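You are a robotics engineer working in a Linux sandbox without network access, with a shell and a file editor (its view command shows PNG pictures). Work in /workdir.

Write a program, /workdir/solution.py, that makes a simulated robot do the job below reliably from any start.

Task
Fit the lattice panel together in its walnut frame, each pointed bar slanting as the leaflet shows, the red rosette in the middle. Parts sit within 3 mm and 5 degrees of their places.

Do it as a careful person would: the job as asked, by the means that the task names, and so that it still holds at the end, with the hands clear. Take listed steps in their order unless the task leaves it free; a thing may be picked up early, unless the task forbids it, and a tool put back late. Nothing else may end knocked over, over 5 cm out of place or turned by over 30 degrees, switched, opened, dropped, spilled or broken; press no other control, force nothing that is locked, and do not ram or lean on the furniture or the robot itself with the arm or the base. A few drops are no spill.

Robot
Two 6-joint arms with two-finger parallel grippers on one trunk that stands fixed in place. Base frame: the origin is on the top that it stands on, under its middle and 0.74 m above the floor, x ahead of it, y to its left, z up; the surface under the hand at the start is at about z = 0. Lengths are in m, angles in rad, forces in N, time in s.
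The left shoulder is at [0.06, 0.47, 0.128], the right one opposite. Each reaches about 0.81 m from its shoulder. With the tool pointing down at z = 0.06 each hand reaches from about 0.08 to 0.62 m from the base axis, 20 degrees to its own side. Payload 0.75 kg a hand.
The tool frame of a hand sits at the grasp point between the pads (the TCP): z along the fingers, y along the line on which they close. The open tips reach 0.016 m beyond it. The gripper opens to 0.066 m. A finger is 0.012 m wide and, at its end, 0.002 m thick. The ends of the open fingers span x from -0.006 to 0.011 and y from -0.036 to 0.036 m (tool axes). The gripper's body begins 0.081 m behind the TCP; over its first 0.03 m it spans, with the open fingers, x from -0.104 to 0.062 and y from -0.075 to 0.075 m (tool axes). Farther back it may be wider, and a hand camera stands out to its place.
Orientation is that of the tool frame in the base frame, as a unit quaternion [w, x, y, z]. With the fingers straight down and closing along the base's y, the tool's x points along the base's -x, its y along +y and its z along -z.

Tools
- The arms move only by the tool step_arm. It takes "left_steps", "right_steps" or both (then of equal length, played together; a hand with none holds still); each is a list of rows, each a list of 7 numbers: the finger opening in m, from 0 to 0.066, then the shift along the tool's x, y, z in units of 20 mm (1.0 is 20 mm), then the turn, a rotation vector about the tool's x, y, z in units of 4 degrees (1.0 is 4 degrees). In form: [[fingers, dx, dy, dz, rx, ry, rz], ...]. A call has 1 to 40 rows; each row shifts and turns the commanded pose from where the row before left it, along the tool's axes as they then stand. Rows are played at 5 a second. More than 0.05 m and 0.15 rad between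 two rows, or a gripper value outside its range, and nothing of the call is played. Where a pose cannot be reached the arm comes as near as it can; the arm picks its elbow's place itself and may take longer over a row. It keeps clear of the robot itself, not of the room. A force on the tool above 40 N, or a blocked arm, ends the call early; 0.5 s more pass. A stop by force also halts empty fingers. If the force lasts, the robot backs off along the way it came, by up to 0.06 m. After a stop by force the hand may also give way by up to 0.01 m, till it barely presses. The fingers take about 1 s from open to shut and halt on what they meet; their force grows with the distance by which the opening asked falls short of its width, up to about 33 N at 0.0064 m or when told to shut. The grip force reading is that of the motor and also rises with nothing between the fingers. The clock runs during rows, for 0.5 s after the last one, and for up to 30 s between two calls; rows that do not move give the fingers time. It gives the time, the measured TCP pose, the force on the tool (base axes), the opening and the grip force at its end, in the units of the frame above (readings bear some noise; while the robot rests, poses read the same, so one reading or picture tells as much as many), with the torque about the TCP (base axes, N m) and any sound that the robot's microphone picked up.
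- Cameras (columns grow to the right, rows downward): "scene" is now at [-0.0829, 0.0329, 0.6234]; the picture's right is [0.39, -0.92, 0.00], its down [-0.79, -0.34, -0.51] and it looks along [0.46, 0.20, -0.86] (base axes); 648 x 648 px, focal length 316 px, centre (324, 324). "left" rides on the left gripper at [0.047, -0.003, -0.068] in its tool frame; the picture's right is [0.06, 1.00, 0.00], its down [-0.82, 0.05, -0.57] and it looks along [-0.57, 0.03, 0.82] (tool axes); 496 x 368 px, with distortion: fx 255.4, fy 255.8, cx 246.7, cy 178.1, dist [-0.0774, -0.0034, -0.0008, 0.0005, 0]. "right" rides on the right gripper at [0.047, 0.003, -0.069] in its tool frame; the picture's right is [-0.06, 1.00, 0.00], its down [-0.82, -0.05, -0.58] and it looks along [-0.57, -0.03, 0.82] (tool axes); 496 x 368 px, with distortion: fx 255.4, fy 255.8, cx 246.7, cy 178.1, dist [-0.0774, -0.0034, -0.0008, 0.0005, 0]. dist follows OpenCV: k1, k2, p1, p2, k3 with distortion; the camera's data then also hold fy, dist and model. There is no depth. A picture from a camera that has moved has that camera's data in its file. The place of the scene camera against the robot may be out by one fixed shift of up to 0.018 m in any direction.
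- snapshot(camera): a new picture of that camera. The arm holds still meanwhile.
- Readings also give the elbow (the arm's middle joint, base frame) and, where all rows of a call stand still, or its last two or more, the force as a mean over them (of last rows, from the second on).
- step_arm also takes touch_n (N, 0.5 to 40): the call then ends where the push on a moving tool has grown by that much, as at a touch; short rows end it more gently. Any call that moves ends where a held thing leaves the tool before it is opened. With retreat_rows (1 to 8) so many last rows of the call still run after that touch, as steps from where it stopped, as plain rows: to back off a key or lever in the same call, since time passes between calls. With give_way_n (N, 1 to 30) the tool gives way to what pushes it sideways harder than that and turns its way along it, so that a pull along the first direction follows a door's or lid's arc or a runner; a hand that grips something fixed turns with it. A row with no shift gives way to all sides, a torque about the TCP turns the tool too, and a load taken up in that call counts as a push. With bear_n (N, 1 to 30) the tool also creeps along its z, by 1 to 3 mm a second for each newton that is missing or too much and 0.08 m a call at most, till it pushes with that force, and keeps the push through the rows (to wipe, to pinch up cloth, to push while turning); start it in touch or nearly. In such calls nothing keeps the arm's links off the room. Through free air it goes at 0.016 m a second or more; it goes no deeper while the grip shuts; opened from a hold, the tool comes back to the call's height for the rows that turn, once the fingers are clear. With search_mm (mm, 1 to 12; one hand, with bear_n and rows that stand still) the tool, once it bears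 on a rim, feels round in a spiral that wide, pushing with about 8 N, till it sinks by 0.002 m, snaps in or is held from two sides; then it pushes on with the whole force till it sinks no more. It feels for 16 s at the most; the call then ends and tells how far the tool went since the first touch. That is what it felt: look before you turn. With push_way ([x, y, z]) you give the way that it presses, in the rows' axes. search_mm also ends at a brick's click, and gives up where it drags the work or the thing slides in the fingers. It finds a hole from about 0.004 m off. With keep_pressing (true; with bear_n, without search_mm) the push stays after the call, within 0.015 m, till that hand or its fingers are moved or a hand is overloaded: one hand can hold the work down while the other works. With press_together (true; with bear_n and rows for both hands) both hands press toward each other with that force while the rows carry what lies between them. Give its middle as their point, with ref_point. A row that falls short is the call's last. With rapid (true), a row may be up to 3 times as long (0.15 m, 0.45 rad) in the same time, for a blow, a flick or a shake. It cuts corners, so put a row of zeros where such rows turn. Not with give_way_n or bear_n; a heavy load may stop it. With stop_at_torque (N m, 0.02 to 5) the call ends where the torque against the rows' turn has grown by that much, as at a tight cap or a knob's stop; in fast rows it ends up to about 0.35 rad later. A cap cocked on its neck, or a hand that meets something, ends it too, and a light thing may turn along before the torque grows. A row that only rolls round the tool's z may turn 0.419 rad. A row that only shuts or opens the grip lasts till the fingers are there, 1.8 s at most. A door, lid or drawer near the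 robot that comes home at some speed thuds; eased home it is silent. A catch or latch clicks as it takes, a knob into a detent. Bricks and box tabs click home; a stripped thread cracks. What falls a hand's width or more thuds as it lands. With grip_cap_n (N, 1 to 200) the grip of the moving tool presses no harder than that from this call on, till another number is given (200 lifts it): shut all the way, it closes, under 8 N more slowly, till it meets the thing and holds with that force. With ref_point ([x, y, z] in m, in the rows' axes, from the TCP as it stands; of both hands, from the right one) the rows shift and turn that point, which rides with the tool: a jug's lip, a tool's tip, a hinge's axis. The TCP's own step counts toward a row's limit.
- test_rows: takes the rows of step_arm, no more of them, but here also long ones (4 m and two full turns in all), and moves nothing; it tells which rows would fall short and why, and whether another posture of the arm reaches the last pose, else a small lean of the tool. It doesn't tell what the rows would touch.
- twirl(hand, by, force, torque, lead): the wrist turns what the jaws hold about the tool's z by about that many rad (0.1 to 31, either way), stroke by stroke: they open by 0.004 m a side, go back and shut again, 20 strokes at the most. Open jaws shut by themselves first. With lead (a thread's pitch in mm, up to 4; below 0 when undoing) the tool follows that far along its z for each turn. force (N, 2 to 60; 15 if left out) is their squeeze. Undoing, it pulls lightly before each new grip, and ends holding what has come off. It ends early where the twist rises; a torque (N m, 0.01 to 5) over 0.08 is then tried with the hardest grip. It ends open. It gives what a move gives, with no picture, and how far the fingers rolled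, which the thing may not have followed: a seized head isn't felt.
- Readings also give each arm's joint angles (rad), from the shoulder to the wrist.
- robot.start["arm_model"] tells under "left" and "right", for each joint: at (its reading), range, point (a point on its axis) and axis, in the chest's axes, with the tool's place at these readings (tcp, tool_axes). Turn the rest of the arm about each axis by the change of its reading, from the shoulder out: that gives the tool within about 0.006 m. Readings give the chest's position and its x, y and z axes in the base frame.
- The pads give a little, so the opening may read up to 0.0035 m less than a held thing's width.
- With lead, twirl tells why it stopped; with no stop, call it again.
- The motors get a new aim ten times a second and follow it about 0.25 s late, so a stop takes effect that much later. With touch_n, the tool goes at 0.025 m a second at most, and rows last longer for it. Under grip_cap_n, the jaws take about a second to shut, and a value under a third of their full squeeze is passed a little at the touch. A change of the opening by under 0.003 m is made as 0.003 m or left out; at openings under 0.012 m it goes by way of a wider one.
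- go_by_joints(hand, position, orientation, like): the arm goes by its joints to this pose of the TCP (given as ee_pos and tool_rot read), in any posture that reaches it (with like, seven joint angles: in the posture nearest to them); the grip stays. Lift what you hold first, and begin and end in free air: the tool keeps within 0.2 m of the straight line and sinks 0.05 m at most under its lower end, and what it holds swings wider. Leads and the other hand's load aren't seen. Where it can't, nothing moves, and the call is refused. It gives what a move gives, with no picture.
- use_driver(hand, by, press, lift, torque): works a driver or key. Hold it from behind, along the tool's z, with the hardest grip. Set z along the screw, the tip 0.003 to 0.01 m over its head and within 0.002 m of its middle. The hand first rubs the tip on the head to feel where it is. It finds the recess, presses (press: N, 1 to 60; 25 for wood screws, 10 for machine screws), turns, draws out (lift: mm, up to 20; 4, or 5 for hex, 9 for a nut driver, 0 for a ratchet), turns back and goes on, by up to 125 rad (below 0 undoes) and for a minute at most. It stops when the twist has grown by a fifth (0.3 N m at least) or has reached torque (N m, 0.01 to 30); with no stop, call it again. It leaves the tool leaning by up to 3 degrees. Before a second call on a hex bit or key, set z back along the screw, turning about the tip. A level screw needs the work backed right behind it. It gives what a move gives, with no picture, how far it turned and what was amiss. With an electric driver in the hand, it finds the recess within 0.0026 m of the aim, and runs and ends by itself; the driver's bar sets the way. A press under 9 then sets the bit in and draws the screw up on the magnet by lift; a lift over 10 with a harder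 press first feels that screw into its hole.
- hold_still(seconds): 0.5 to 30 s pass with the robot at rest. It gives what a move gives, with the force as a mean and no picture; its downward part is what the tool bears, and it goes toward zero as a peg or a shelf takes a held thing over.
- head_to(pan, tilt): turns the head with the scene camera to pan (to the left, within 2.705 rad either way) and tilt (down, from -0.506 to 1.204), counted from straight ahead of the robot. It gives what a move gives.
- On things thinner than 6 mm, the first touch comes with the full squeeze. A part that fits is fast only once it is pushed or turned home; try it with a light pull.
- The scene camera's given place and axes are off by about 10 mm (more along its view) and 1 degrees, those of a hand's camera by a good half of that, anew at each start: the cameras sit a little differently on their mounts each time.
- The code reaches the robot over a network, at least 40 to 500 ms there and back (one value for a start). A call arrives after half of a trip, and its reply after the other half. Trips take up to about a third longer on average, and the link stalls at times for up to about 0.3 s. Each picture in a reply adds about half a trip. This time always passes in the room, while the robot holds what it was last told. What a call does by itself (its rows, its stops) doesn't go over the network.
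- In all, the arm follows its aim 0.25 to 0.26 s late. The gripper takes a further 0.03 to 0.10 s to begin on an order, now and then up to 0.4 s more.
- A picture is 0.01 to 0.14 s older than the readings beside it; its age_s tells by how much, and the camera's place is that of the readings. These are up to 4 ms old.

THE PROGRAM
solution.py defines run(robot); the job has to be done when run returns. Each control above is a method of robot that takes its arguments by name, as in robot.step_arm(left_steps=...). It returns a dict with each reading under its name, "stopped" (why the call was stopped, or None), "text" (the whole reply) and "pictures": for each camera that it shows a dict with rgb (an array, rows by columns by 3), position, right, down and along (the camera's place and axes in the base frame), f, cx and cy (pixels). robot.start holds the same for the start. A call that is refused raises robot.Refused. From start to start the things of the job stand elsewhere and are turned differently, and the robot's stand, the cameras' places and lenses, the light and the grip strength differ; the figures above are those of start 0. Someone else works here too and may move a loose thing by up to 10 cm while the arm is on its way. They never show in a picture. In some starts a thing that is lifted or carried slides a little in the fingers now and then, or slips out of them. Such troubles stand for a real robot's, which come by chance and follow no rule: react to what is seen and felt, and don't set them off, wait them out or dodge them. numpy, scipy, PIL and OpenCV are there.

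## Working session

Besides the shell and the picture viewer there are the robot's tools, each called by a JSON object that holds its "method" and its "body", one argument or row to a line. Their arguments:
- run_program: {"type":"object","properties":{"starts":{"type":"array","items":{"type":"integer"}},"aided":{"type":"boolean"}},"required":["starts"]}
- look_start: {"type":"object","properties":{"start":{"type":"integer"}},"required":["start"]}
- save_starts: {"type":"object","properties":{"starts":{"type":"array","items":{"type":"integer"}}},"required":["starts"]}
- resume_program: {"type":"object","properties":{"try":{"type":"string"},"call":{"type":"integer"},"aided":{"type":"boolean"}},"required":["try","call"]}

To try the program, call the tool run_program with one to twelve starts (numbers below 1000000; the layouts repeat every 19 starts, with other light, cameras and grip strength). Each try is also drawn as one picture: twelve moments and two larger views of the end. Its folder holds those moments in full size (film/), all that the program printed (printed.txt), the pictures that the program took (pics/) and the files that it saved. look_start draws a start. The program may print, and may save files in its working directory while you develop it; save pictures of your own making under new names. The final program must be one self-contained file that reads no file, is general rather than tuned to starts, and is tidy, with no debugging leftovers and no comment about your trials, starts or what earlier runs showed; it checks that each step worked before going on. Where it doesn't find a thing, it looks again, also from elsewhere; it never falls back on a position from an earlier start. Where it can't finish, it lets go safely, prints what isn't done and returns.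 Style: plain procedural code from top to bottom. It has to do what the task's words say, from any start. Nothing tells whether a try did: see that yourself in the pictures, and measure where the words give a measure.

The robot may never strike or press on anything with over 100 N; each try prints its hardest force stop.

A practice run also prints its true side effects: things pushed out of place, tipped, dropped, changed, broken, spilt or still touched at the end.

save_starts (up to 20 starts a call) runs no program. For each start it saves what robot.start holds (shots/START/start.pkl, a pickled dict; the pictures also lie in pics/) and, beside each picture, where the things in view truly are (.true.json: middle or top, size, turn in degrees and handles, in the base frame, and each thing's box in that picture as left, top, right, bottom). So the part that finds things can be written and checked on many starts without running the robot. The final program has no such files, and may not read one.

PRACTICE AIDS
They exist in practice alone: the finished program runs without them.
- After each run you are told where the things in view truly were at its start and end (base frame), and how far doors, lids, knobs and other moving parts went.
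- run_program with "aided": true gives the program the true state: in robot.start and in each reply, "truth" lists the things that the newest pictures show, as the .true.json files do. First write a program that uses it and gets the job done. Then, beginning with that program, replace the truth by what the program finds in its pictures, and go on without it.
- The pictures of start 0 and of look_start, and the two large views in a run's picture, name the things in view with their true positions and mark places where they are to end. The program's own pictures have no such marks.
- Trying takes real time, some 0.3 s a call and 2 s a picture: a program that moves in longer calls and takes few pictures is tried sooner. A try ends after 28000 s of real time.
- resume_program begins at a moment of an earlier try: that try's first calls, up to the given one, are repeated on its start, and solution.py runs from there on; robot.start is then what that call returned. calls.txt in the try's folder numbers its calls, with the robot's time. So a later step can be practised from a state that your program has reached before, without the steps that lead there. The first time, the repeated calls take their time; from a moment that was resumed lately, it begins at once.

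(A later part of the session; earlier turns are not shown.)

View /workdir/v/sc027.png

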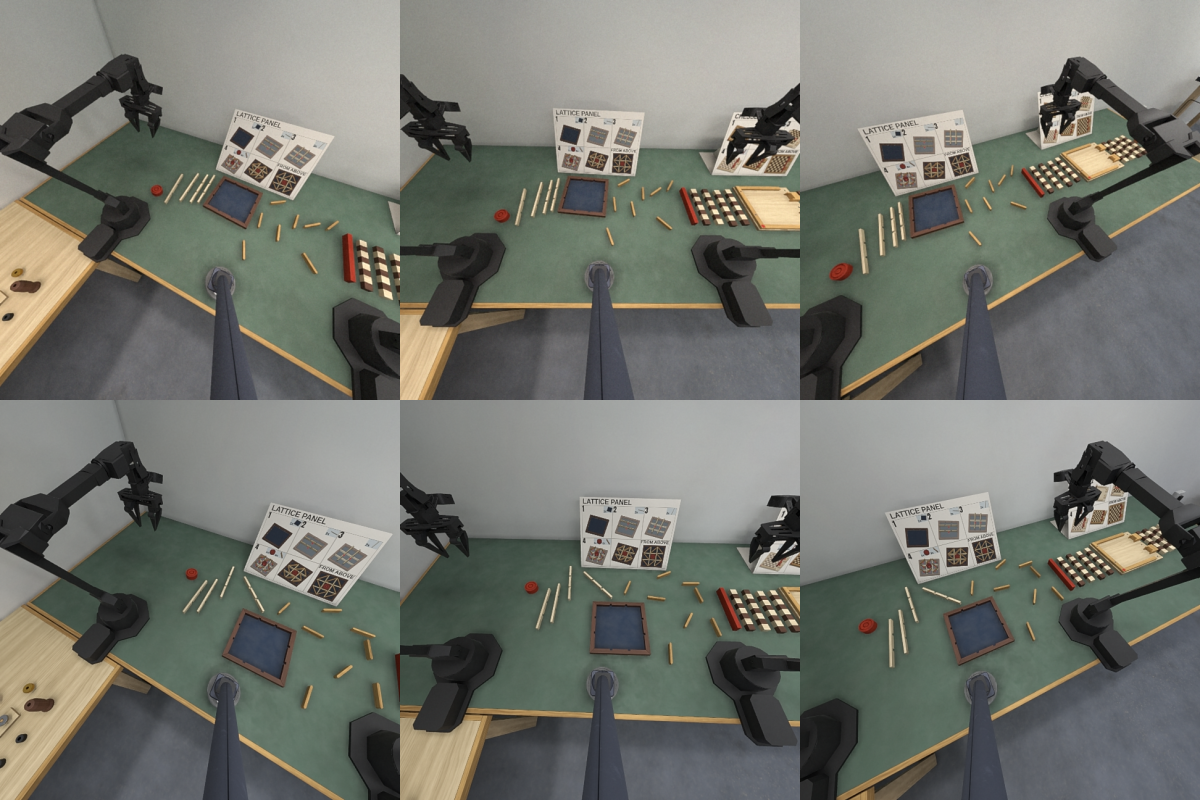

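```bash
cd /workdir; python3 - <<'E'
import cv2,numpy as np,glob
f=sorted(glob.glob('runs/027_start446/pics/*_scene.png'))
im=cv2.imread(f[2])
a=cv2.resize(im[215:285,375:455],(640,560),interpolation=cv2.INTER_CUBIC)
fs=sorted(glob.glob('runs/027_start446/pics/*_left.png')+glob.glob('runs/027_start446/pics/*_right.png'),key=lambda f:int(f.split('/')[-1].split('_')[0]))
b=cv2.imread(fs[-3]); b=cv2.resize(cv2.rotate(b,cv2.ROTATE_180),(755,560),interpolation=cv2.INTER_CUBIC)
cv2.imwrite('v/cmp027.png',np.hstack([a,b]))
E
sed -n 620,1000p solution.py
```

```text
    if not 0.15 < np.linalg.norm(out) < 0.592:
        return None
    side, bearing = np.sign(arm['axes'][0, 2]), np.arctan2(out[1], out[0])
    spread, rise = np.arccos(np.linalg.norm(out) / 0.607), np.arctan2(out[2], np.hypot(*out[:2]))
    q = np.array([side * bearing, 1.37 - rise - spread, 0.2 + 2 * spread, 0, np.pi / 2 + rise - spread, 0])
    now, J = forward(arm, q, True)
    q[5] = np.sign(J[5, 5]) * wrapped(yaw_of(T) - yaw_of(now))
    q = solve(arm, T, q)
    if q is None:
        return None
    q[5] = wrapped(q[5] - arm['errors'][5]) + arm['errors'][5]
    room = np.minimum(q - arm['errors'][:6] - arm['limits'][:, 0], arm['limits'][:, 1] - q + arm['errors'][:6])
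    return q if room.min() > 0.09 and q[4] > 0.2 and abs(q[0] - arm['errors'][0]) < WAIST + 0.01 else None


def joints(arm):
    return arm['read'] + arm['errors'][:6]


def tool(arm):
    """Where the tool truly is, as far as the calibration tells."""
    return forward(arm, joints(arm))


def true_camera(arm, read, errors):
    return forward(arm, read + errors[:6]) @ arm['mount'] @ twist(errors[6:])


def take_reading(job, reply):
    for hand, arm in job['arms'].items():
        q = np.array(reply[hand + '_joint angles'])[JOINTS]
        T, J = forward(arm, q, True)
        arm['read'] = q + np.linalg.pinv(J[:3]) @ (reply[hand + '_ee_pos'] - T[:3, 3])
        arm['width'], force = reply[hand + '_gripper_width'], reply[hand + '_wrist_force']
        arm['torque'] = J.T @ np.r_[force, np.cross(-0.2 * T[:3, 2], force)]


def mask_fingers(view, T, width):
    for side in (-1, 1):
        outline = (FINGER + [0, width / 2, 0]) * [1, side, 1]
        cv2.fillPoly(view['fingers'], [pixels(view, apply(T, outline)).astype(np.int32)], 1)
    view['fingers'] = cv2.dilate(view['fingers'], np.ones((15, 15), np.uint8))


def look(job, arm):
    """A new view from the hand's camera."""
    view = undistorted(job['robot'].snapshot(camera=arm['hand'])['pictures'][arm['hand']])
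    read = solve(arm, view['T'] @ inv(arm['mount']), arm['read'])
    arm['read'] = arm['read'] if read is None else read
    view['T'] = true_camera(arm, arm['read'], arm['errors'])
    mask_fingers(view, tool(arm), arm['width'])
    view = classified(view, arm.get('mat'))
    arm.setdefault('mat', view['mat'])
    return view


def trailing(arm, q):
    """How far friction keeps each joint behind its aim, on the way that it is going; the shoulder's grows with its load."""
    reach = np.linalg.norm((apply(forward(arm, q), [0, 0, -0.2]) - arm['points'][1])[:2])
    torque = np.where(arm['way'] > 0, [0, 2.3 * reach, 0.8, 0, 0, 0], [0, 4 * reach, 1.05, 0, 0, 0])
    return arm['way'] * (DRAG + GIVE * torque)


def learn_sag(arm, lag, distance):
    """Refines each joint's sag from how far off its aim it came to rest, less what friction accounts for.
    A reading counts the less, the harder the hand presses on something."""
    behind = arm['way'] * DRAG
    behind[1:3] = -GIVE * arm['torque'][1:3]
    pressing = np.maximum(np.abs(arm['torque'][1:3] - [0.4, 0]) - [2.0, 1.2], 0).sum()
    doubt = arm['doubt'] + 0.001 ** 2 + (0.015 * distance) ** 2
    gain = doubt / (doubt + 0.004 ** 2 + (0.01 * pressing) ** 2)
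    arm.update(sag=arm['sag'] + gain * (lag + behind - arm['sag']), doubt=doubt * (1 - gain))


def play(job, arm, rows):
    """Plays rows and takes the readings. False if they were refused, stopped or fell short."""
    try:
        reply = job['robot'].step_arm(**{arm['hand'] + '_steps': rows})
    except job['robot'].Refused:
        reply = None
    else:
        take_reading(job, reply)
    if reply is None or reply['stopped'] or 'out of reach' in reply['text']:
        arm.update(aim=forward(arm, arm['read']), way=np.zeros(6))
        return False
    return True


def follow(job, arm, path, opening=None):
    """Takes the arm through these joint angles, a row each, aiming past the joints' friction. False if it was stopped."""
    arm['opening'] = arm['opening'] if opening is None else opening
    arm['parked'] = False
    first = last = joints(arm)
    rows = []
    for q in path:
        moves = np.abs(q - last) > 0.0012
        arm['way'], last = np.where(moves, np.sign(q - last), arm['way']), np.where(moves, q, last)
        asked = q - arm['errors'][:6] - arm['sag'] + trailing(arm, q)
        aim = forward(arm, asked)
        step = twist_of(inv(arm['aim']) @ aim)
        n = int(max(np.linalg.norm(step[:3]) / 0.048, np.linalg.norm(step[3:]) / 0.145)) + 1
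        for k in range(n):
            shift = turn(-step[3:] * k / n) @ step[:3] / n
            rows.append([float(v) for v in (arm['opening'], *shift / 0.02, *step[3:] / n / np.radians(4))])
        arm['aim'] = aim
    for k in range(0, len(rows), 40):
        if not play(job, arm, rows[k:k + 40]):
            return False
    learn_sag(arm, arm['read'] - asked, np.linalg.norm((joints(arm) - first)[:5]))
    return True


def between(A, B, t):
    d = gap(A, B) * t
    return placed(A[:3, 3] + d[:3], turn(d[3:]) @ A[:3, :3])


def glide(job, arm, poses, opening=None, pace=0.02):
    """Takes the tool in straight lines through these poses, by pace a row at the most."""
    path, A = [joints(arm)], tool(arm)
    for B in poses:
        d = gap(A, B)
        n = int(max(np.linalg.norm(d[:3]), 0.15 * np.linalg.norm(d[3:])) / pace) + 1
        for k in range(1, n + 1):
            path.append(solve(arm, between(A, B, k / n), path[-1]))
            if path[-1] is None:
                return False
        A = B
    return follow(job, arm, path[1:], opening)


def settle(job, arm, T, within=0.001, tries=4):
    """Corrects the tool's pose until the readings put it at T."""
    for _ in range(tries):
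        error = gap(tool(arm), T)
        if max(np.linalg.norm(error[:3]), 0.1 * np.linalg.norm(error[3:])) < within:
            return True
        if not glide(job, arm, [T]):
            return False
    return np.linalg.norm(gap(tool(arm), T)[:3]) < 0.004


def grip(job, arm, opening, rows=1):
    """Moves the fingers alone."""
    arm['opening'] = opening
    play(job, arm, [[float(opening), 0, 0, 0, 0, 0, 0]] * rows)


def raised(T, height):
    return placed([0, 0, height]) @ T


def backed(T, distance):
    return T @ placed([0, 0, -distance])


def carried(Ts, points):
    """Where these points, given in a pose's own axes, lie for each of many poses."""
    return np.einsum('...ij,nj->...ni', Ts[..., :3, :3], points) + Ts[..., None, :3, 3]


def clearance(job, Ts, load):
    """How far a hand at each of these poses, with what it holds, stays from the leaflets, the trunk and the arms' bases."""
    P = carried(Ts, np.vstack([BODY, FINGERS, CAMERA, load]))
    room = np.minimum(easel_distance(job['easels'], P), np.hypot(P[..., 0], P[..., 1]) - np.where(P[..., 2] < 0.03, 0.05, 0.035))
    radius = np.repeat([0.088, 0.088, 0.06, 0.07], [len(BODY), len(FINGERS), len(CAMERA), len(load)])
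    for arm in job['arms'].values():
        off = np.linalg.norm(P[..., :2] - arm['points'][1, :2], axis=-1)
        room = np.minimum(room, np.maximum(off - radius, P[..., 2] - 0.22))
    return room.min(-1)


def strain(job, arm, Ts):
    """How awkward each of these working poses and the way down to it are: 0 if easy, infinite if out of reach."""
    above = Ts.copy()
    above[..., 2, 3] = np.maximum(above[..., 2, 3], TRAVEL)
    both = np.stack([Ts, above])
    out = carried(both, [[0, 0, -0.2]])[..., 0, :] - arm['points'][1]
    reach, bearing = np.linalg.norm(out, axis=-1), np.arctan2(out[0, ..., 1], out[0, ..., 0])
    waist = np.abs(bearing - np.sign(arm['axes'][0, 2]) * arm['errors'][0])
    slope = np.arcsin(out[..., 2] / reach) - np.arccos(np.minimum(reach / 0.607, 1))
    forearm = np.stack([np.cos(bearing) * np.cos(slope), np.sin(bearing) * np.cos(slope), np.sin(slope)], -1)
    hinge = np.cross(forearm, Ts[..., :3, 2])
    bend = np.linalg.norm(hinge, axis=-1)
    roll = np.arccos(np.clip((hinge * Ts[..., :3, 1]).sum(-1) / (bend + 1e-9), -1, 1))
    room = clearance(job, both, NOTHING).min(0)
    low = carried(Ts, np.vstack([BODY, CAMERA]))[..., 2].min(-1)
    margins = np.stack([(0.59 - reach.max(0)) / 0.04, (reach.min(0) - 0.155) / 0.03, (WAIST - waist) / 0.05,
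                        (2.75 - roll.max(0)) / 0.3, (bend.min(0) - 0.3) / 0.2, (room - 0.008) / 0.03, (low - 0.022) / 0.025])
    return np.where(margins.min(0) > 0, 6 * (np.maximum(1 - margins, 0) ** 2).sum(0), np.inf)


def ahead_of_shoulder(arm, radius, height, bearing=0.0):
    return flat(*arm['points'][1, :2], height, bearing + np.pi) @ placed([-radius, 0, 0], DOWN)


def too_low(arm, T, droop):
    """How far a hand at T has to rise to pass over what lies on the table, even if its load droops by this angle."""
    load = apply(T, arm['load'])[:, 2] - droop * np.linalg.norm(arm['load'], axis=1)
    lowest = np.r_[load, apply(T, np.vstack([BODY, CAMERA]))[:, 2], T[2, 3] - 0.022].min()
    return max(TRAVEL - 0.022 - lowest, 0)


def aloft(arm, q):
    """These joint angles, with the shoulder raised if the hand or its load is too low."""
    for _ in range(3):
        T, J = forward(arm, q, True)
        q = q - np.eye(6)[1] * too_low(arm, T, 0.25) / max(-J[2, 1], 0.15)
    return q


def lift_clear(job, arm):
    """Lifts the hand straight up until it and its load, which may swing down meanwhile, are clear. False if it was stopped."""
    for _ in range(4):
        lift = too_low(arm, tool(arm), 0)
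        if lift < 0.01:
            break
        if not glide(job, arm, [raised(tool(arm), lift)]):
            return False
        if len(arm['load']) and holding(arm):
            see_held(arm, look(job, arm), STEADY)
    return True


def spread_out(arm, stops):
    """Joint angles, a row apart, on the way through these stops."""
    path = []
    for a, b in zip(stops, stops[1:]):
        speed = forward(arm, (a + b) / 2, True)[1] @ (b - a)
        n = int(max(np.linalg.norm(speed[:3]) / 0.035, np.linalg.norm(speed[3:]) / 0.125)) + 1
        path += [a + (b - a) * k / n for k in range(1, n + 1)]
    return path


def travel(job, arm, T, opening=None):
    """Parks the other arm and takes this one's tool to T."""
    for other in job['arms'].values():
        if other is not arm and not other['parked'] and not park(job, other):
            return False
    return swing(job, arm, T, opening)


def swing(job, arm, T, opening=None):
    """Takes the tool to T above the things on the table, by the shortest way round that stays clear."""
    if not lift_clear(job, arm):
        return False
    a, b, goal = joints(arm), posture(arm, raised(T, max(0, TRAVEL - T[2, 3]))), posture(arm, T)
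    if b is None or goal is None:
        return False
    ways = [[a, b], [a, np.r_[a[:5], b[5]], b], [a, np.r_[b[:5], a[5]], b]]
    for radius in (0.44, 0.36, 0.28):
        tucked = posture(arm, ahead_of_shoulder(arm, radius, max(tool(arm)[2, 3], TRAVEL + 0.01)))
        if tucked is None:
            continue
        via = [[np.r_[waist, tucked[1:5], roll] for roll in (a[5], b[5])] for waist in (a[0], b[0])]
        ways += [[a, via[0][0], via[1][1], b], [a, via[0][0], via[0][1], via[1][1], b], [a, via[0][0], via[1][0], via[1][1], b]]
    best = None
    for stops in ways:
        path = [aloft(arm, q) for q in spread_out(arm, stops)]
        path += spread_out(arm, [path[-1], goal])
        room = clearance(job, np.array([forward(arm, q) for q in path]), arm['load'])
        cost = len(path) + 3000 * np.maximum(0.02 - room, 0).max() + 300 * np.maximum(0.02 - room, 0).sum()
        if best is None or cost < best[0]:
            best = cost, path
        if room.min() > 0.02 and stops is ways[0]:
            break
    path = [a] + best[1]
    return follow(job, arm, path[1:-1] + [goal + (path[-2] - goal) * rest for rest in (0.4, 0.12, 0)], opening)


def park(job, arm):
    """Takes the hand up and in front of its shoulder, clear of the work."""
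    T = ahead_of_shoulder(arm, 0.27, 0.27)
    arm['parked'] = swing(job, arm, T) or swing(job, arm, T)
    return arm['parked']


# ---------------------------------------------------------------- looking round and calibrating

# how large an arm's errors may be
ARM_SIGMA = np.r_[0.012, 0.012, 0.012, 0.03, 0.03, 0.06, 0.006, 0.006, 0.008, 0.01, 0.01, 0.01]
PANS = (0.45, 0.0, -0.45)


def scene_views(job):
    """Views of the whole table from the head, with both arms parked."""
    for arm in job['arms'].values():
        if not arm['parked']:
            park(job, arm)
    views = []
    for pan, fix in zip(PANS, job['fixes']):
        job['robot'].head_to(pan=pan, tilt=1.0)
        views.append(classified(undistorted(job['robot'].snapshot(camera='scene')['pictures']['scene'])))
        views[-1]['T'] = fix @ views[-1]['T']
    return views


def hand_views(job):
    """Views from high above of the table round each arm."""
    views = []
    for arm in job['arms'].values():
        for radius, bearing in ((0.2, 0.4), (0.42, 0.4), (0.42, -0.4), (0.2, -0.4), (0.2, -1.1), (0.42, -1.1)):
            T = ahead_of_shoulder(arm, radius, 0.27, bearing * np.sign(arm['points'][1, 1]))
            if np.isfinite(strain(job, arm, T[None])[0]) and travel(job, arm, T, OPEN):
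                views.append(look(job, arm))
    return views


def level(T, z=0.0):
    return flat(T[0, 3], T[1, 3], z, yaw_of(T))


def quarter_turn(T, like):
    """The turn by whole right angles that brings T's heading nearest to that of another pose."""
    return flat(0, 0, 0, np.round((yaw_of(like) - yaw_of(T)) / (np.pi / 2)) * np.pi / 2)


def frame_in(view, near):
    """The frame as a view of uncertain pose shows it, fitted with full freedom; None if it isn't found."""
    fits = []
    for _, T in find_things(view, 'frame', near, 0.11, 0.003, 0.05)[:1]:
        span = view['f'] * 0.012 / np.linalg.norm(view['T'][:3, 3] - T[:3, 3])
        for x, y in ((0, 0), (0.015, 0), (-0.015, 0), (0, 0.015), (0, -0.015)):
            body = dict(shape=SHAPES['frame'], T=T @ placed([x, y, 0]), sigma=np.r_[0.02, 0.02, 0.012, 0.04, 0.04, 0.06])
            for widest in (1.5, 2.5):
                fit([view], [body], [max(2, round(span * k)) for k in (widest, 1.5, 1, 0.5, 0.25, 0, 0)])
                if body['support'] > 0.7 and body['met'] > 30:
                    fits.append(dict(body))
            if any(body['support'] > 0.85 for body in fits):
                break
    return max(fits, key=lambda body: body['support'], default=None)


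def frame_on_table(views):
    found = [f for view in views for f in find_things(view, 'frame', *TABLE, 0.004, 0.35)]
    return max(found, key=lambda f: f[0])[1] if found else None


def adjust(job):
    """Finds the joints' offsets, the cameras' seats and the frame's place that best explain all sightings of the frame.
    False, with nothing changed, if they can't be explained."""
    arms = list(job['arms'].values())
    sigma = np.r_[ARM_SIGMA, ARM_SIGMA, 0.05, 0.05, 0.2]
    guess = job['frame']

    def misfit(z):
        x = z * sigma
        frame = guess @ flat(x[24], x[25], 0, x[26])
        out = [z]
        for k, arm in enumerate(arms):
            for _, read, seen, whiten in arm['sightings']:
                out.append(whiten @ twist_of(inv(true_camera(arm, read, x[12 * k:12 * k + 12]) @ seen) @ frame))
        return np.concatenate(out)

    result = least_squares(misfit, np.r_[arms[0]['errors'], arms[1]['errors'], 0, 0, 0] / sigma, max_nfev=15)
    if np.abs(result.fun).max() > 4.5:
        return False
    x = result.x * sigma
    job['frame'] = guess @ flat(x[24], x[25], 0, x[26])
    for k, arm in enumerate(arms):
        arm['errors'] = x[12 * k:12 * k + 12]
    return True


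def viewpoint(job, arm, bearing, back, height, aside):
    """A pose from which the hand's camera faces the frame, as near as the arm allows to the one asked for."""
    centre, shoulder = job['frame'][:2, 3], arm['points'][1, :2]
    way = np.arctan2(*(shoulder - centre)[::-1]) + bearing
    wanted = centre + back * np.array([np.cos(way), np.sin(way)])
    spots = table_grid(wanted, 0.2, 0.02).reshape(-1, 3)[:, :2]
    spots = spots[np.linalg.norm(spots - centre, axis=1) > 0.06]
    poses = np.array([flat(*spot, height, np.arctan2(*(spot - centre)[::-1]) + aside) @ placed([0, 0, 0], DOWN) for spot in spots])
    return poses[(strain(job, arm, poses) + np.linalg.norm(spots - wanted, axis=1) / 0.03).argmin()]


def calibrate(job, arm):
    """Looks at the frame from several sides to learn where the hand and its camera truly are.
    Where sightings disagree, the least clear ones are left out. False if too few remain."""
    for stand in ((0, 0.13, 0.16, 0), (-0.8, 0.09, 0.09, -0.3), (-1.6, 0.11, 0.15, 0), (0, 0.07, 0.08, 0.3),
                  (0.8, 0.11, 0.15, 0.3), (1.6, 0.09, 0.09, 0), (0, 0.18, 0.1, -0.3)):
        if not travel(job, arm, viewpoint(job, arm, *stand), OPEN):
```

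View /workdir/v/cmp027.png

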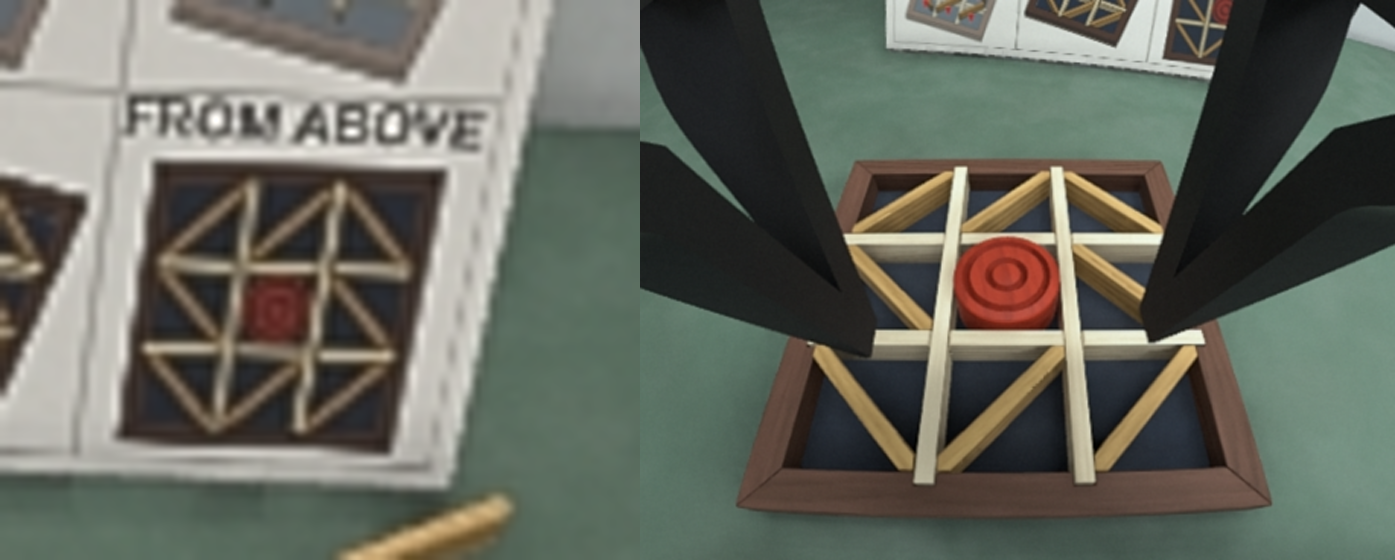

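```bash
cd /workdir; sed -n 1000,1440p solution.py
```

```text
        if not travel(job, arm, viewpoint(job, arm, *stand), OPEN):
            continue
        view = look(job, arm)
        body = frame_in(view, job['frame'][:2, 3])
        if body is None:
            continue
        quarter = quarter_turn(body['T'], job['frame'])
        cov = np.kron(np.eye(2), quarter[:3, :3].T) @ body['cov'] @ np.kron(np.eye(2), quarter[:3, :3])
        whiten = np.linalg.inv(np.linalg.cholesky(4 * cov + np.diag(np.r_[[3e-4] * 3, [1.5e-3] * 3] ** 2)))
        arm['sightings'].append((body['support'], arm['read'], inv(view['T']) @ body['T'] @ quarter, whiten))
        arm['sightings'].sort(key=lambda sighting: -sighting[0])
        while arm['sightings'] and not adjust(job):
            arm['sightings'].pop()
    return len(arm['sightings']) >= 4


def footprint_distance(kind, T, P):
    """How far points lie, seen from above, outside a thing of this kind at T."""
    _, length, width, _ = OUTLINES[SORT[kind]]
    local = np.abs(apply(inv(level(T)), P)[..., :2])
    if kind == 'rosette':
        return np.linalg.norm(local, axis=-1) - length
    off = local - [length, width]
    return np.linalg.norm(np.maximum(off, 0), axis=-1) + np.minimum(off.max(-1), 0)


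def off_frame(job, P):
    return footprint_distance('frame', job['frame'], P)


def free_room(job, P, but=None):
    """How far points on the table lie from the frame and the loose parts."""
    things = [dict(kind='frame', T=job['frame'])] + [p for p in job['parts'] if p is not but]
    return np.min([footprint_distance(t['kind'], t['T'], P) for t in things], axis=0)


def add_part(job, kind, T):
    """Lists a loose part, unless it is listed already."""
    if not any(FAMILY[p['kind']] == FAMILY[kind] and footprint_distance(p['kind'], p['T'], T[:3, 3]) < 0.011 for p in job['parts']):
        job['parts'].append(dict(kind=kind, T=T, tried=[]))


def parts_in(job, views, kind, least):
    """The poses at which the views show parts of this kind on the open table, the clearest first."""
    found = sorted((f for view in views for f in find_things(view, kind, *TABLE, 0.003, least)), key=lambda f: -f[0])
    return [T for _, T in found if easel_distance(job['easels'], T[:3, 3]) > 0 and off_frame(job, T[:3, 3]) > 0]


def take_stock(job, views):
    """Lists the parts that stand on the table, and maps what else is on it."""
    job['parts'] = []
    for kind in ('strip', 'bar', 'rosette'):
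        for T in parts_in(job, views, kind, 0.52):
            add_part(job, kind, T)
    grid = table_grid(*TABLE, CELL)
    other = (np.max([seen_at(view, grid)[..., MAT] for view in views], axis=0) < 0.3) & (free_room(job, grid) > 0.03)
    other = cv2.morphologyEx(other.astype(np.uint8), cv2.MORPH_OPEN, np.ones((2, 2), np.uint8))
    job['clutter'] = distance_map(cv2.morphologyEx(other, cv2.MORPH_CLOSE, np.ones((7, 7), np.uint8)) == 0)


def survey(job, from_hands=False):
    """Finds the frame and the loose parts anew. Gives the views that it took."""
    views = (hand_views(job) if from_hands else []) + scene_views(job)
    T = frame_on_table(views)
    if T is not None:
        job['frame'] = job['seen'] = T @ quarter_turn(T, job['frame'])
    take_stock(job, views)
    return views


def get_bearings(job):
    """Finds the frame and calibrates both hands and the scene camera on it. The scene views taken last, or None."""
    views = scene_views(job)
    for _ in range(5):
        job.update(easels=find_easels(views), frame=frame_on_table(views))
        for arm in job['arms'].values():
            arm.update(sightings=[], errors=np.zeros(12))
        if job['frame'] is None:
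            job['frame'] = frame_on_table(hand_views(job))
        agreed = job['frame'] is not None and all(calibrate(job, arm) for arm in job['arms'].values())
        before, views = views, scene_views(job)
        if not agreed:
            continue
        seen = [[frame_in(view, job['frame'][:2, 3]) for view in pair] for pair in zip(before, views)]
        shifts = [gap(a['T'] @ quarter_turn(a['T'], b['T']), b['T']) if b else np.ones(6) for a, b in seen if a]
        if min((np.hypot(d[0], d[1]) + 0.1 * abs(d[5]) for d in shifts), default=0) < 0.004:
            for k, (view, (_, body)) in enumerate(zip(views, seen)):
                if body is not None:
                    job['fixes'][k] = job['frame'] @ inv(body['T'] @ quarter_turn(body['T'], job['frame']))
                    view['T'] = job['fixes'][k] @ view['T']
            job.update(easels=find_easels(views), seen=job['frame'], home=job['frame'][:2, 3])
            return views
    return None


def read_leaflet(job, views):
    """The slant of the bar in each cell, as the leaflet shows it; None if it can't be made out, from the hands either."""
    for _ in range(3):
        slants = sum((s for s in (read_slants(view, job['easels']) for view in views) if s is not None), np.zeros((3, 3)))
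        if np.abs(np.delete(slants, 4)).min() > 0.3:
            return slants
        views = hand_views(job) + scene_views(job)
    return None


def list_places(slants):
    """Where each part belongs, in the frame's axes."""
    places = [('lower', flat(x, 0, 0.0153, np.pi / 2)) for x in (0.032, -0.032)]
    places += [('upper', flat(0, y, 0.0153, 0)) for y in (0.032, -0.032)]
    places += [('rosette', flat(0, 0, 0.0193, np.pi / 4))]
    places += [('bar', flat(0.064 * (1 - r), 0.064 * (1 - c), 0.0153, -np.sign(slants[r, c]) * np.pi / 4))
               for r in range(3) for c in range(3) if (r, c) != (1, 1)]
    return [dict(kind=kind, T=T, done=False, jams=0) for kind, T in places]


# ---------------------------------------------------------------- choosing grasps

PITCHES = np.radians([0, 12, -12, 23, -23, 33, -33])
ROLLS = np.radians([0, 10, -10, 20, -20, 30, -30])
# per sort: where the fingertips take hold, along it and above its middle, their opening, and its tilt on entering the frame
HOLDS = dict(strip=(0.07, -0.004, 0.026, 0.06), bar=(0, -0.004, 0.026, 0.12), rosette=(0, 0.002, OPEN, 0.17),
             flat_strip=(0, -0.0035, 0.036, 0), flat_bar=(0.026, -0.0035, 0.036, 0))
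# per sort: how far its feet lie from its middle, along it and below it
FEET = dict(strip=(0.0965, 0.009), bar=(0.039, 0.009), rosette=(0.0195, 0.013))
# the middle between the fingertips, in tool axes
TIP = placed([0.0035, 0, 0.016])


def grasp(sort, pitch, roll=0.0):
    """The tool's pose in a part's own axes; the camera is over the part's +x end."""
    along, height, opening, _ = HOLDS[sort]
    height += 0.005 * abs(np.sin(pitch)) + (0.5 if sort == 'rosette' else 0.25) * opening * abs(np.sin(roll))
    return placed([along, 0, height], turn([roll, 0, 0]) @ turn([0, pitch, 0]) @ DOWN) @ inv(TIP)


def is_flat(part):
    return part['kind'].startswith('flat')


def headings(sort, T, ways):
    """The poses that are the same as T for a part of this sort; a round one is given in so many ways."""
    n = ways if sort == 'rosette' else 2
    return np.array([T @ flat(0, 0, 0, 2 * np.pi * k / n) for k in range(n)])


def panel_height(job, P):
    """How high the frame and the parts in it stand at each of these points."""
    origin = np.r_[job['frame'][:2, 3], 3.0]
    down = P.reshape(-1, 3) - origin
    down /= np.linalg.norm(down, axis=1)[:, None]
    return np.maximum(origin[2] + down[:, 2] * cast(panel(job, job['frame']), origin, down)[0], 0).reshape(P.shape[:-1])


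def picking(job, arm, part):
    """The strain of picking a part up, for each pitch of the tool; and the best heading and roll for each."""
    sort = SORT[part['kind']]
    poses = headings(sort, part['T'], 16)
    rolls = ROLLS[:1] if sort == 'rosette' else ROLLS
    Ts = poses[:, None, None] @ np.array([[grasp(sort, pitch, roll) for pitch in PITCHES] for roll in rolls])
    span = HOLDS[sort][2] / 2
    room = free_room(job, carried(Ts, [(x, y, 0.005) for x in (-0.005, 0.012) for y in (-span - 0.005, span + 0.005)]), part).min(-1)
    tips = carried(Ts, [(x, y, 0.016) for x in (-0.003, 0.009) for y in (-span - 0.003, -span, span, span + 0.003)])
    blocked = (panel_height(job, tips) - tips[..., 2]).max(-1)
    cost = strain(job, arm, np.stack([Ts, backed(Ts, 0.03)])).max(0) + (8 * np.abs(rolls) + 5 * (np.abs(rolls) > 0.4))[:, None]
    cost += np.clip(0.004 - room, 0, 0.012) / 0.001 + np.maximum(blocked, 0) / 0.002
    cost += 0.1 * (3 - (Ts[..., :3, :3] * tool(arm)[:3, :3]).sum((-1, -2)))
    cost = cost.reshape(-1, len(PITCHES)) + np.where((PITCHES < 0) & is_flat(part), np.inf, 0)
    return cost.min(0), [(poses[k // len(rolls)], rolls[k % len(rolls)]) for k in cost.argmin(0)]


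def entering(job, arm, place, grasps):
    """The strain of fitting a part into its place, by heading and grasp; and the headings."""
    sort = SORT[place['kind']]
    poses = headings(sort, place['T'], 4)
    stages = np.array([leaning(sort, -0.002, 0, 0.018, 0, 0), leaning(sort, 0.002, 0, 0, HOLDS[sort][3], 0)])
    return strain(job, arm, (job['frame'] @ poses)[None, :, None] @ stages[:, None, None] @ grasps).max(0), poses


def leaning(sort, back, side, sink, tilt, sway):
    """A part's pose against its seat: the foot of its leading end drawn back, aside and sunk below the strips' tops,
    and the rest tilted up and swung about that foot."""
    length, half = FEET[sort]
    return placed([length - back, side, 0.018 - half - sink], turn([0, 0, sway]) @ turn([0, tilt, 0])) @ placed([-length, 0, half])


def resting_spots(job, part):
    """Poses on the free table where a part could be set down to be gripped anew, and the strain for lack of room at each."""
    sort = SORT[part['kind']]
    _, length, _, height = OUTLINES[sort]
    along = HOLDS[sort][0]
    spots = np.array([flat(x, y, height / 2, yaw) for x in np.arange(0.13, 0.5, 0.025) for y in np.arange(-0.3, 0.31, 0.025)
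                      for yaw in np.arange(6) * np.pi / 6])
    reach = 0.036 if sort == 'rosette' else 0.018
    fingers = [(x, y, 0) for x in (-along, along) for y in (-reach, reach)]
    P = carried(spots, [(x, 0, 0) for x in np.linspace(-length, length, 9)] + fingers)
    room = np.min([free_room(job, P, part), easel_distance(job['easels'], P) - 0.01, on_map(job['clutter'], P)], axis=0).min(-1)
    return spots[room > 0.012], np.maximum(0.03 - room[room > 0.012], 0) / 0.005


def handing_on(job, part, place, arm, grasps):
    """For each grasp, the least strain of setting the part down where some arm can take it on to the place, and that pose."""
    sort = SORT[part['kind']]
    spots, cramped = resting_spots(job, part)
    if not len(spots):
        return np.full(len(grasps), np.inf), [None] * len(grasps)
    spots = np.stack([spots, spots @ flat(0, 0, 0, np.pi)])
    later = np.array([grasp(sort, pitch) for pitch in PITCHES])
    onward = np.full(spots.shape[1], 1000.0)
    for other in job['arms'].values():
        fitting = entering(job, other, place, later)[0].min(0) + 4 * np.abs(PITCHES)
        onward = np.minimum(onward, (strain(job, other, spots[:, :, None] @ later).min(0) + fitting).min(-1))
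    cost = (strain(job, arm, spots[:, :, None] @ grasps) + (onward + cramped)[:, None]).reshape(-1, len(grasps))
    return cost.min(0), spots.reshape(-1, 4, 4)[cost.argmin(0)]


def on_frame(job, part):
    length = OUTLINES[SORT[part['kind']]][1]
    return off_frame(job, apply(part['T'], [(x, 0, 0) for x in (-length, 0, length)])).min() < -0.005


def next_move(job, places):
    """Which loose part to take next, with which arm and pitch, and for which of the places; None if no part can be reached.
    A part that lies on the frame comes first, and one that lies on its side last."""
    kind = places[0]['kind']
    parts = [p for p in job['parts'] if p['kind'] in (kind, SORT[kind], 'flat_' + SORT[kind]) and len(p['tried']) < 6]
    parts = [p for p in parts if on_frame(job, p)][:1] or [p for p in parts if not is_flat(p)] or parts
    arms = list(job['arms'].values())
    if not parts:
        return None
    grasps = np.array([grasp(SORT[kind], pitch) for pitch in PITCHES])
    picks = np.array([[picking(job, arm, part)[0] + 4 * np.abs(PITCHES) + 0.5 * arm['parked'] for arm in arms] for part in parts])
    for pick, part in zip(picks, parts):
        for hand, pitch in part['tried']:
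            pick += 3
            pick[list(job['arms']).index(hand)] += 2 + 4 * (PITCHES == PITCHES[pitch])
    fits = np.array([[entering(job, arm, place, grasps)[0].min(0) for arm in arms] for place in places])
    direct = picks[:, None] + fits[None]
    cost = np.minimum(direct.min((2, 3)), 12 + np.minimum(picks.min((1, 2))[:, None] + fits.min((1, 2)), 1000))
    for i, j in sorted(zip(*linear_sum_assignment(cost)), key=lambda pair: cost[pair]):
        ways, place = picks[i] if is_flat(parts[i]) else direct[i, j], places[j]
        if ways.min() > cost[i, j]:
            relayed = np.array([pick + handing_on(job, parts[i], place, arm, grasps)[0] for pick, arm in zip(picks[i], arms)])
            if relayed.min() + 4 < ways.min():
                ways = relayed
        if ways.min() < 1000:
            a, p = np.unravel_index(ways.argmin(), ways.shape)
            return dict(part=parts[i], arm=arms[a], pitch=p, place=place, direct=ways.min() == direct[i, j].min())
    return None


# ---------------------------------------------------------------- looking closely

# the middle of the pads, in tool axes, about which a held part pivots
PAD = np.array([0.003, 0, 0.010])
# how far a part may be from where it is expected: just gripped, held, slid in the fingers, seated, let go, standing, fallen,
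# offered by the other hand
FRESH = np.array([0.0015, 0.0015, 0.001, 0.015, 0.01, 0.012])
STEADY = np.array([0.0004, 0.0002, 0.0002, 0.002, 0.015, 0.002])
SLID = np.array([0.004, 0.0005, 0.004, 0.005, 0.08, 0.005])
SEATED = np.array([0.0004, 0.0004, 0.0002, 0.01, 0.002, 0.004])
RELEASED = np.array([0.0007, 0.0007, 0.003, 0.02, 0.03, 0.01])
STANDING = np.array([0.008, 0.004, 0.003, 0.012, 0.012, 0.06])
FALLEN = np.array([0.008, 0.005, 0.005, 0.15, 0.12, 0.08])
OFFERED = np.array([0.008, 0.004, 0.0045, 0.036, 0.036, 0.036])
# how far a held part may have slid down and swung in the fingers, the likeliest first
SLIDES = [(0, 0), (0, -0.07), (0, 0.07), (0.005, 0), (0, -0.15), (0, 0.15), (0.01, 0)]
SLIDES += [(0, angle * sign) for angle in (0.25, 0.4, 0.6, 0.85) for sign in (-1, 1)]


def panel(job, T):
    """The frame at T and the parts in it, as bodies to be fitted."""
    return [dict(shape=SHAPES['frame'], T=T, sigma=np.array([0.004, 0.004, 0.002, 0.006, 0.006, 0.02]))] + [
        dict(shape=SHAPES[p['kind']], T=T @ p['T'], sigma=SEATED, rides=True, place=p) for p in job['places'] if p['done']]


def fixed(bodies):
    """These bodies as ones that only hide others and aren't fitted."""
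    return [dict(shape=b['shape'], T=b['T']) for b in bodies]


def see_panel(job, view, others=()):
    """Fits the frame and the parts in it to the view, from its last pose or from anywhere near it. The bodies, or None."""
    best, support = None, 0
    for attempt in range(3):
        near = level(job['seen'], job['seen'][2, 3])
        if attempt == 2:
            for _, T in find_things(view, 'frame', near[:2, 3], 0.11, 0.003, 0.2)[:1]:
                near = T @ quarter_turn(T, near)
        bodies = panel(job, near)
        fit([view], bodies + fixed(others), (24, 16, 10, 6, 3, 2) if attempt else (12, 6, 3, 2))
        share = sum(b['met'] for b in bodies) / (sum(b['shown'] for b in bodies) + 3)
        if share > support and bodies[0]['met'] > 10:
            best, support = bodies, share
        if support > 0.72:
            break
    if support < 0.55:
        return None
    job['seen'] = best[0]['T']
    if np.linalg.norm(job['seen'][:2, 3] - job['frame'][:2, 3]) > 0.015:
        job['home'] = job['seen'][:2, 3]
    job['frame'] = level(job['seen'])
    return best


def fitted(views, kind, T, sigma, others=(), held=False):
    """A part of this kind, fitted to the views from the pose T on."""
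    body = dict(shape=SHAPES[kind], kind=kind, T=T, sigma=sigma * [1, 1, 1, 1, 1, kind != 'rosette'], held=held)
    fit(views, [body, *others], (6, 3, 2) if sigma is RELEASED else (12, 6, 3, 2, 2))
    return body


def merit(body):
    return body['met'] / (body['shown'] + 4)


def seated(view, bodies, place):
    """A view's vote on a place: 1 if a part sits there, -1 if none does, -3 if one stands proud, 0 if it can't tell."""
    seat = bodies[0]['T'] @ place['T']
    body = fitted([view], place['kind'], seat, RELEASED, fixed(b for b in bodies if b.get('place') is not place))
    if body['shown'] < 7:
        return 0
    off, length = twist_of(inv(seat) @ body['T']), FEET[SORT[place['kind']]][0]
    ends = np.array([[0, 0, 1, 0, -length, 0], [0, 0, 1, 0, length, 0]])
    proud = (ends @ off - 2 * np.sqrt(np.diag(ends @ body['cov'] @ ends.T))).max()
    if body['support'] < 0.4 or np.abs(off[:2]).max() > 0.003:
        return -1
    return 0 if body['support'] < 0.58 else -3 if proud > 0.0023 else 1


def loose_only(view, family, known):
    """The view with everything taken for the mat but the fingers and this family's material away from the known parts."""
    blank = np.zeros_like(view['fingers'])
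    for part in known:
        if FAMILY[part['kind']] == family:
            uv = np.clip(pixels(view, apply(part['T'], SHAPES[part['kind']]['points'])), -2000, 2000)
            cv2.fillConvexPoly(blank, cv2.convexHull(uv.astype(np.int32)), 1)
    kept, own = np.zeros_like(view['likely']), OUTLINES[family][0]
    kept[..., own] = view['likely'][..., own] * (1 - blank)[..., None]
    kept[..., BLACK] = view['likely'][..., BLACK]
    kept[..., MAT] = (view['likely'] - kept).sum(-1)
    return dict(view, likely=kept)


def buried(job, body):
    """True if a fitted part would lie inside the panel, the table or a leaflet."""
    spine = apply(body['T'], np.linspace(-0.8, 0.8, 9)[:, None] * [OUTLINES[SORT[body['kind']]][1], 0, 0])
    return ((spine[:, 2] < panel_height(job, spine)) | (easel_distance(job['easels'], spine) < 0)).mean() > 0.3


def righted(body):
    """A fitted strip or bar that has rolled far over, told anew as the standing or flat one that it is."""
    family, rolls = FAMILY[body['kind']], round(np.arctan2(body['T'][2, 1], body['T'][2, 2]) / (np.pi / 2))
    if family == 'rosette' or rolls == 0:
        return body
    lies = is_flat(body) == (rolls % 2 == 0)
    return dict(body, kind='flat_' + family if lies else family, T=body['T'] @ twist([0, 0, 0, -rolls * np.pi / 2, 0, 0]))


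def find_fallen(job, views, family, near, half, but=None):
    """The best fit to a hand's views of an unlisted part that stands or lies, level or aslant, on the table or on the panel;
    None if there is none."""
    length = OUTLINES[family][1]
    known, bodies = [p for p in job['parts'] if p is not but], []
    if off_frame(job, np.r_[near, 0]) < length + half:
        seen = [see_panel(job, view) for view in views]
        views = [dict(view, T=job['seen'] @ inv(b[0]['T']) @ view['T']) if b else view for view, b in zip(views, seen)]
        known += [dict(kind=p['kind'], T=job['seen'] @ p['T']) for p in job['places'] if p['done']]
        bodies = fixed(panel(job, job['seen']))
    bare, fits = [loose_only(view, family, known) for view in views], []
    leans = [(0, 0.01 / length), (0, -0.01 / length), (0.4, 0), (-0.4, 0)]
    for kind in sorted({family, 'flat_' + family} & SHAPES.keys()):
        guesses = [T for view in bare for base in np.arange(5) * 0.008
                   for _, T in find_things(view, kind, near, half, 0.002, 0.2, base)[:1]]
        level_fits = sorted((fitted(views, kind, T, FALLEN, bodies) for T in guesses), key=merit)
        aslant = [b['T'] @ twist([0, 0, 0, *lean, 0]) for b in level_fits[-2:] for lean in leans]
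        fits += level_fits + [fitted(views, kind, T, FALLEN, bodies) for T in aslant]
    best = max((righted(body) for body in fits if not buried(job, body)), key=merit, default=None)
    return best if best and best['support'] > 0.62 and best['met'] > 16 else None


def notch_side(view, T):
    """Above 0 if a strip's notches are on top, below 0 if they are underneath: how much darker it is there than next to them."""
    near = np.sign(apply(inv(T), view['T'][:3, 3])[1])
    xs = np.array([-0.032, 0.032])[:, None] + np.r_[-0.003:0.003:5j, -0.015, -0.012, 0.012, 0.015]
    darker = []
    for y, z in ((-0.002, 0.009), (0.004, -0.005)):
        uv = pixels(view, apply(T, np.stack(np.broadcast_arrays(xs, near * y, z), -1)))
        light = np.log(sample(view['rgb'], uv)[..., 0] + 8)
        in_sight = (sample(1 - view['fingers'][..., None], uv) > 0).all((1, 2))
        darker.append((np.minimum(light[:, 5:7].mean(1), light[:, 7:].mean(1)) - light[:, :5].mean(1))[in_sight].max(initial=0))
    return darker[0] - darker[1]


def locate(job, arm, part, half, enough):
    """Looks at a loose part from close by and corrects its pose and kind; if the fit has not enough support,
    it looks from a second place too. False if the part isn't there."""
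    view = look(job, arm)
    sort, family, near = SORT[part['kind']], FAMILY[part['kind']], part['T'][:2, 3]
    found = [T for _, T in find_things(view, sort, near, half, 0.0015, 0.4) if off_frame(job, T[:3, 3]) > 0]
    before = job['seen']
    bodies = fixed(see_panel(job, view) or []) if on_frame(job, part) else []
    fits = []
    for T in sorted(found, key=lambda T: np.linalg.norm(T[:2, 3] - near))[:2] + [job['seen'] @ inv(before) @ part['T']]:
        shifts = (0, 0.006, -0.006) if family == 'strip' else (0,)
        body = max((fitted([view], part['kind'], T @ placed([x, 0, 0]), STANDING, bodies) for x in shifts), key=merit)
        if body['support'] > 0.6 and body['met'] > 8 and not buried(job, body):
            fits.append(body)
            if body['support'] > 0.8:
                break
    best = max(fits, key=merit, default=None)
    if best is None or best['support'] < enough:
        now = tool(arm)
        stands = np.array([placed(np.maximum(now[:3, :3] @ [-0.03, y, 0], [-1, -1, 0])) @ now for y in (0.045, -0.045)])
        aside = np.abs([apply(inv(T), part['T'][:3, 3])[1] for T in stands])
        glide(job, arm, [stands[(strain(job, arm, stands) + aside / 0.01).argmin()]], OPEN)
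        other = find_fallen(job, [view, look(job, arm)], family, near, max(half, 0.03), part)
        best = other if other and (best is None or merit(other) > merit(best) + 0.05) else best
    if best is None:
        return False
    part['T'] = level(best['T'], best['T'][2, 3]) if best['T'][2, 2] > np.cos(0.04) else best['T']
    if SORT[best['kind']] != sort:
        part['kind'] = best['kind']
    side = notch_side(view, best['T']) if part['kind'] == 'strip' else 0
    if abs(side) > 0.25:
        part['kind'] = 'lower' if side > 0 else 'upper'
    return True


def note_hold(arm, kind, held, support=0.85):
    """Records what the hand holds, its pose in the tool's axes and how well its edges usually show."""
    arm.update(kind=kind, held=held, support=support, load=apply(held, SHAPES[kind]['points'][::25]))


def held_body(arm, held, sigma):
    return dict(shape=SHAPES[arm['kind']], T=tool(arm) @ held, held=True, pivot=apply(inv(held), PAD),
                sigma=sigma * [1, 1, 1, 1, 1, arm['kind'] != 'rosette'])


def see_held(arm, view, sigma, others=()):
    """Fits the held part to the view, also where it has slid or swung in the fingers, and takes note. False if it isn't seen."""
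    best = held_body(arm, arm['held'], sigma)
```

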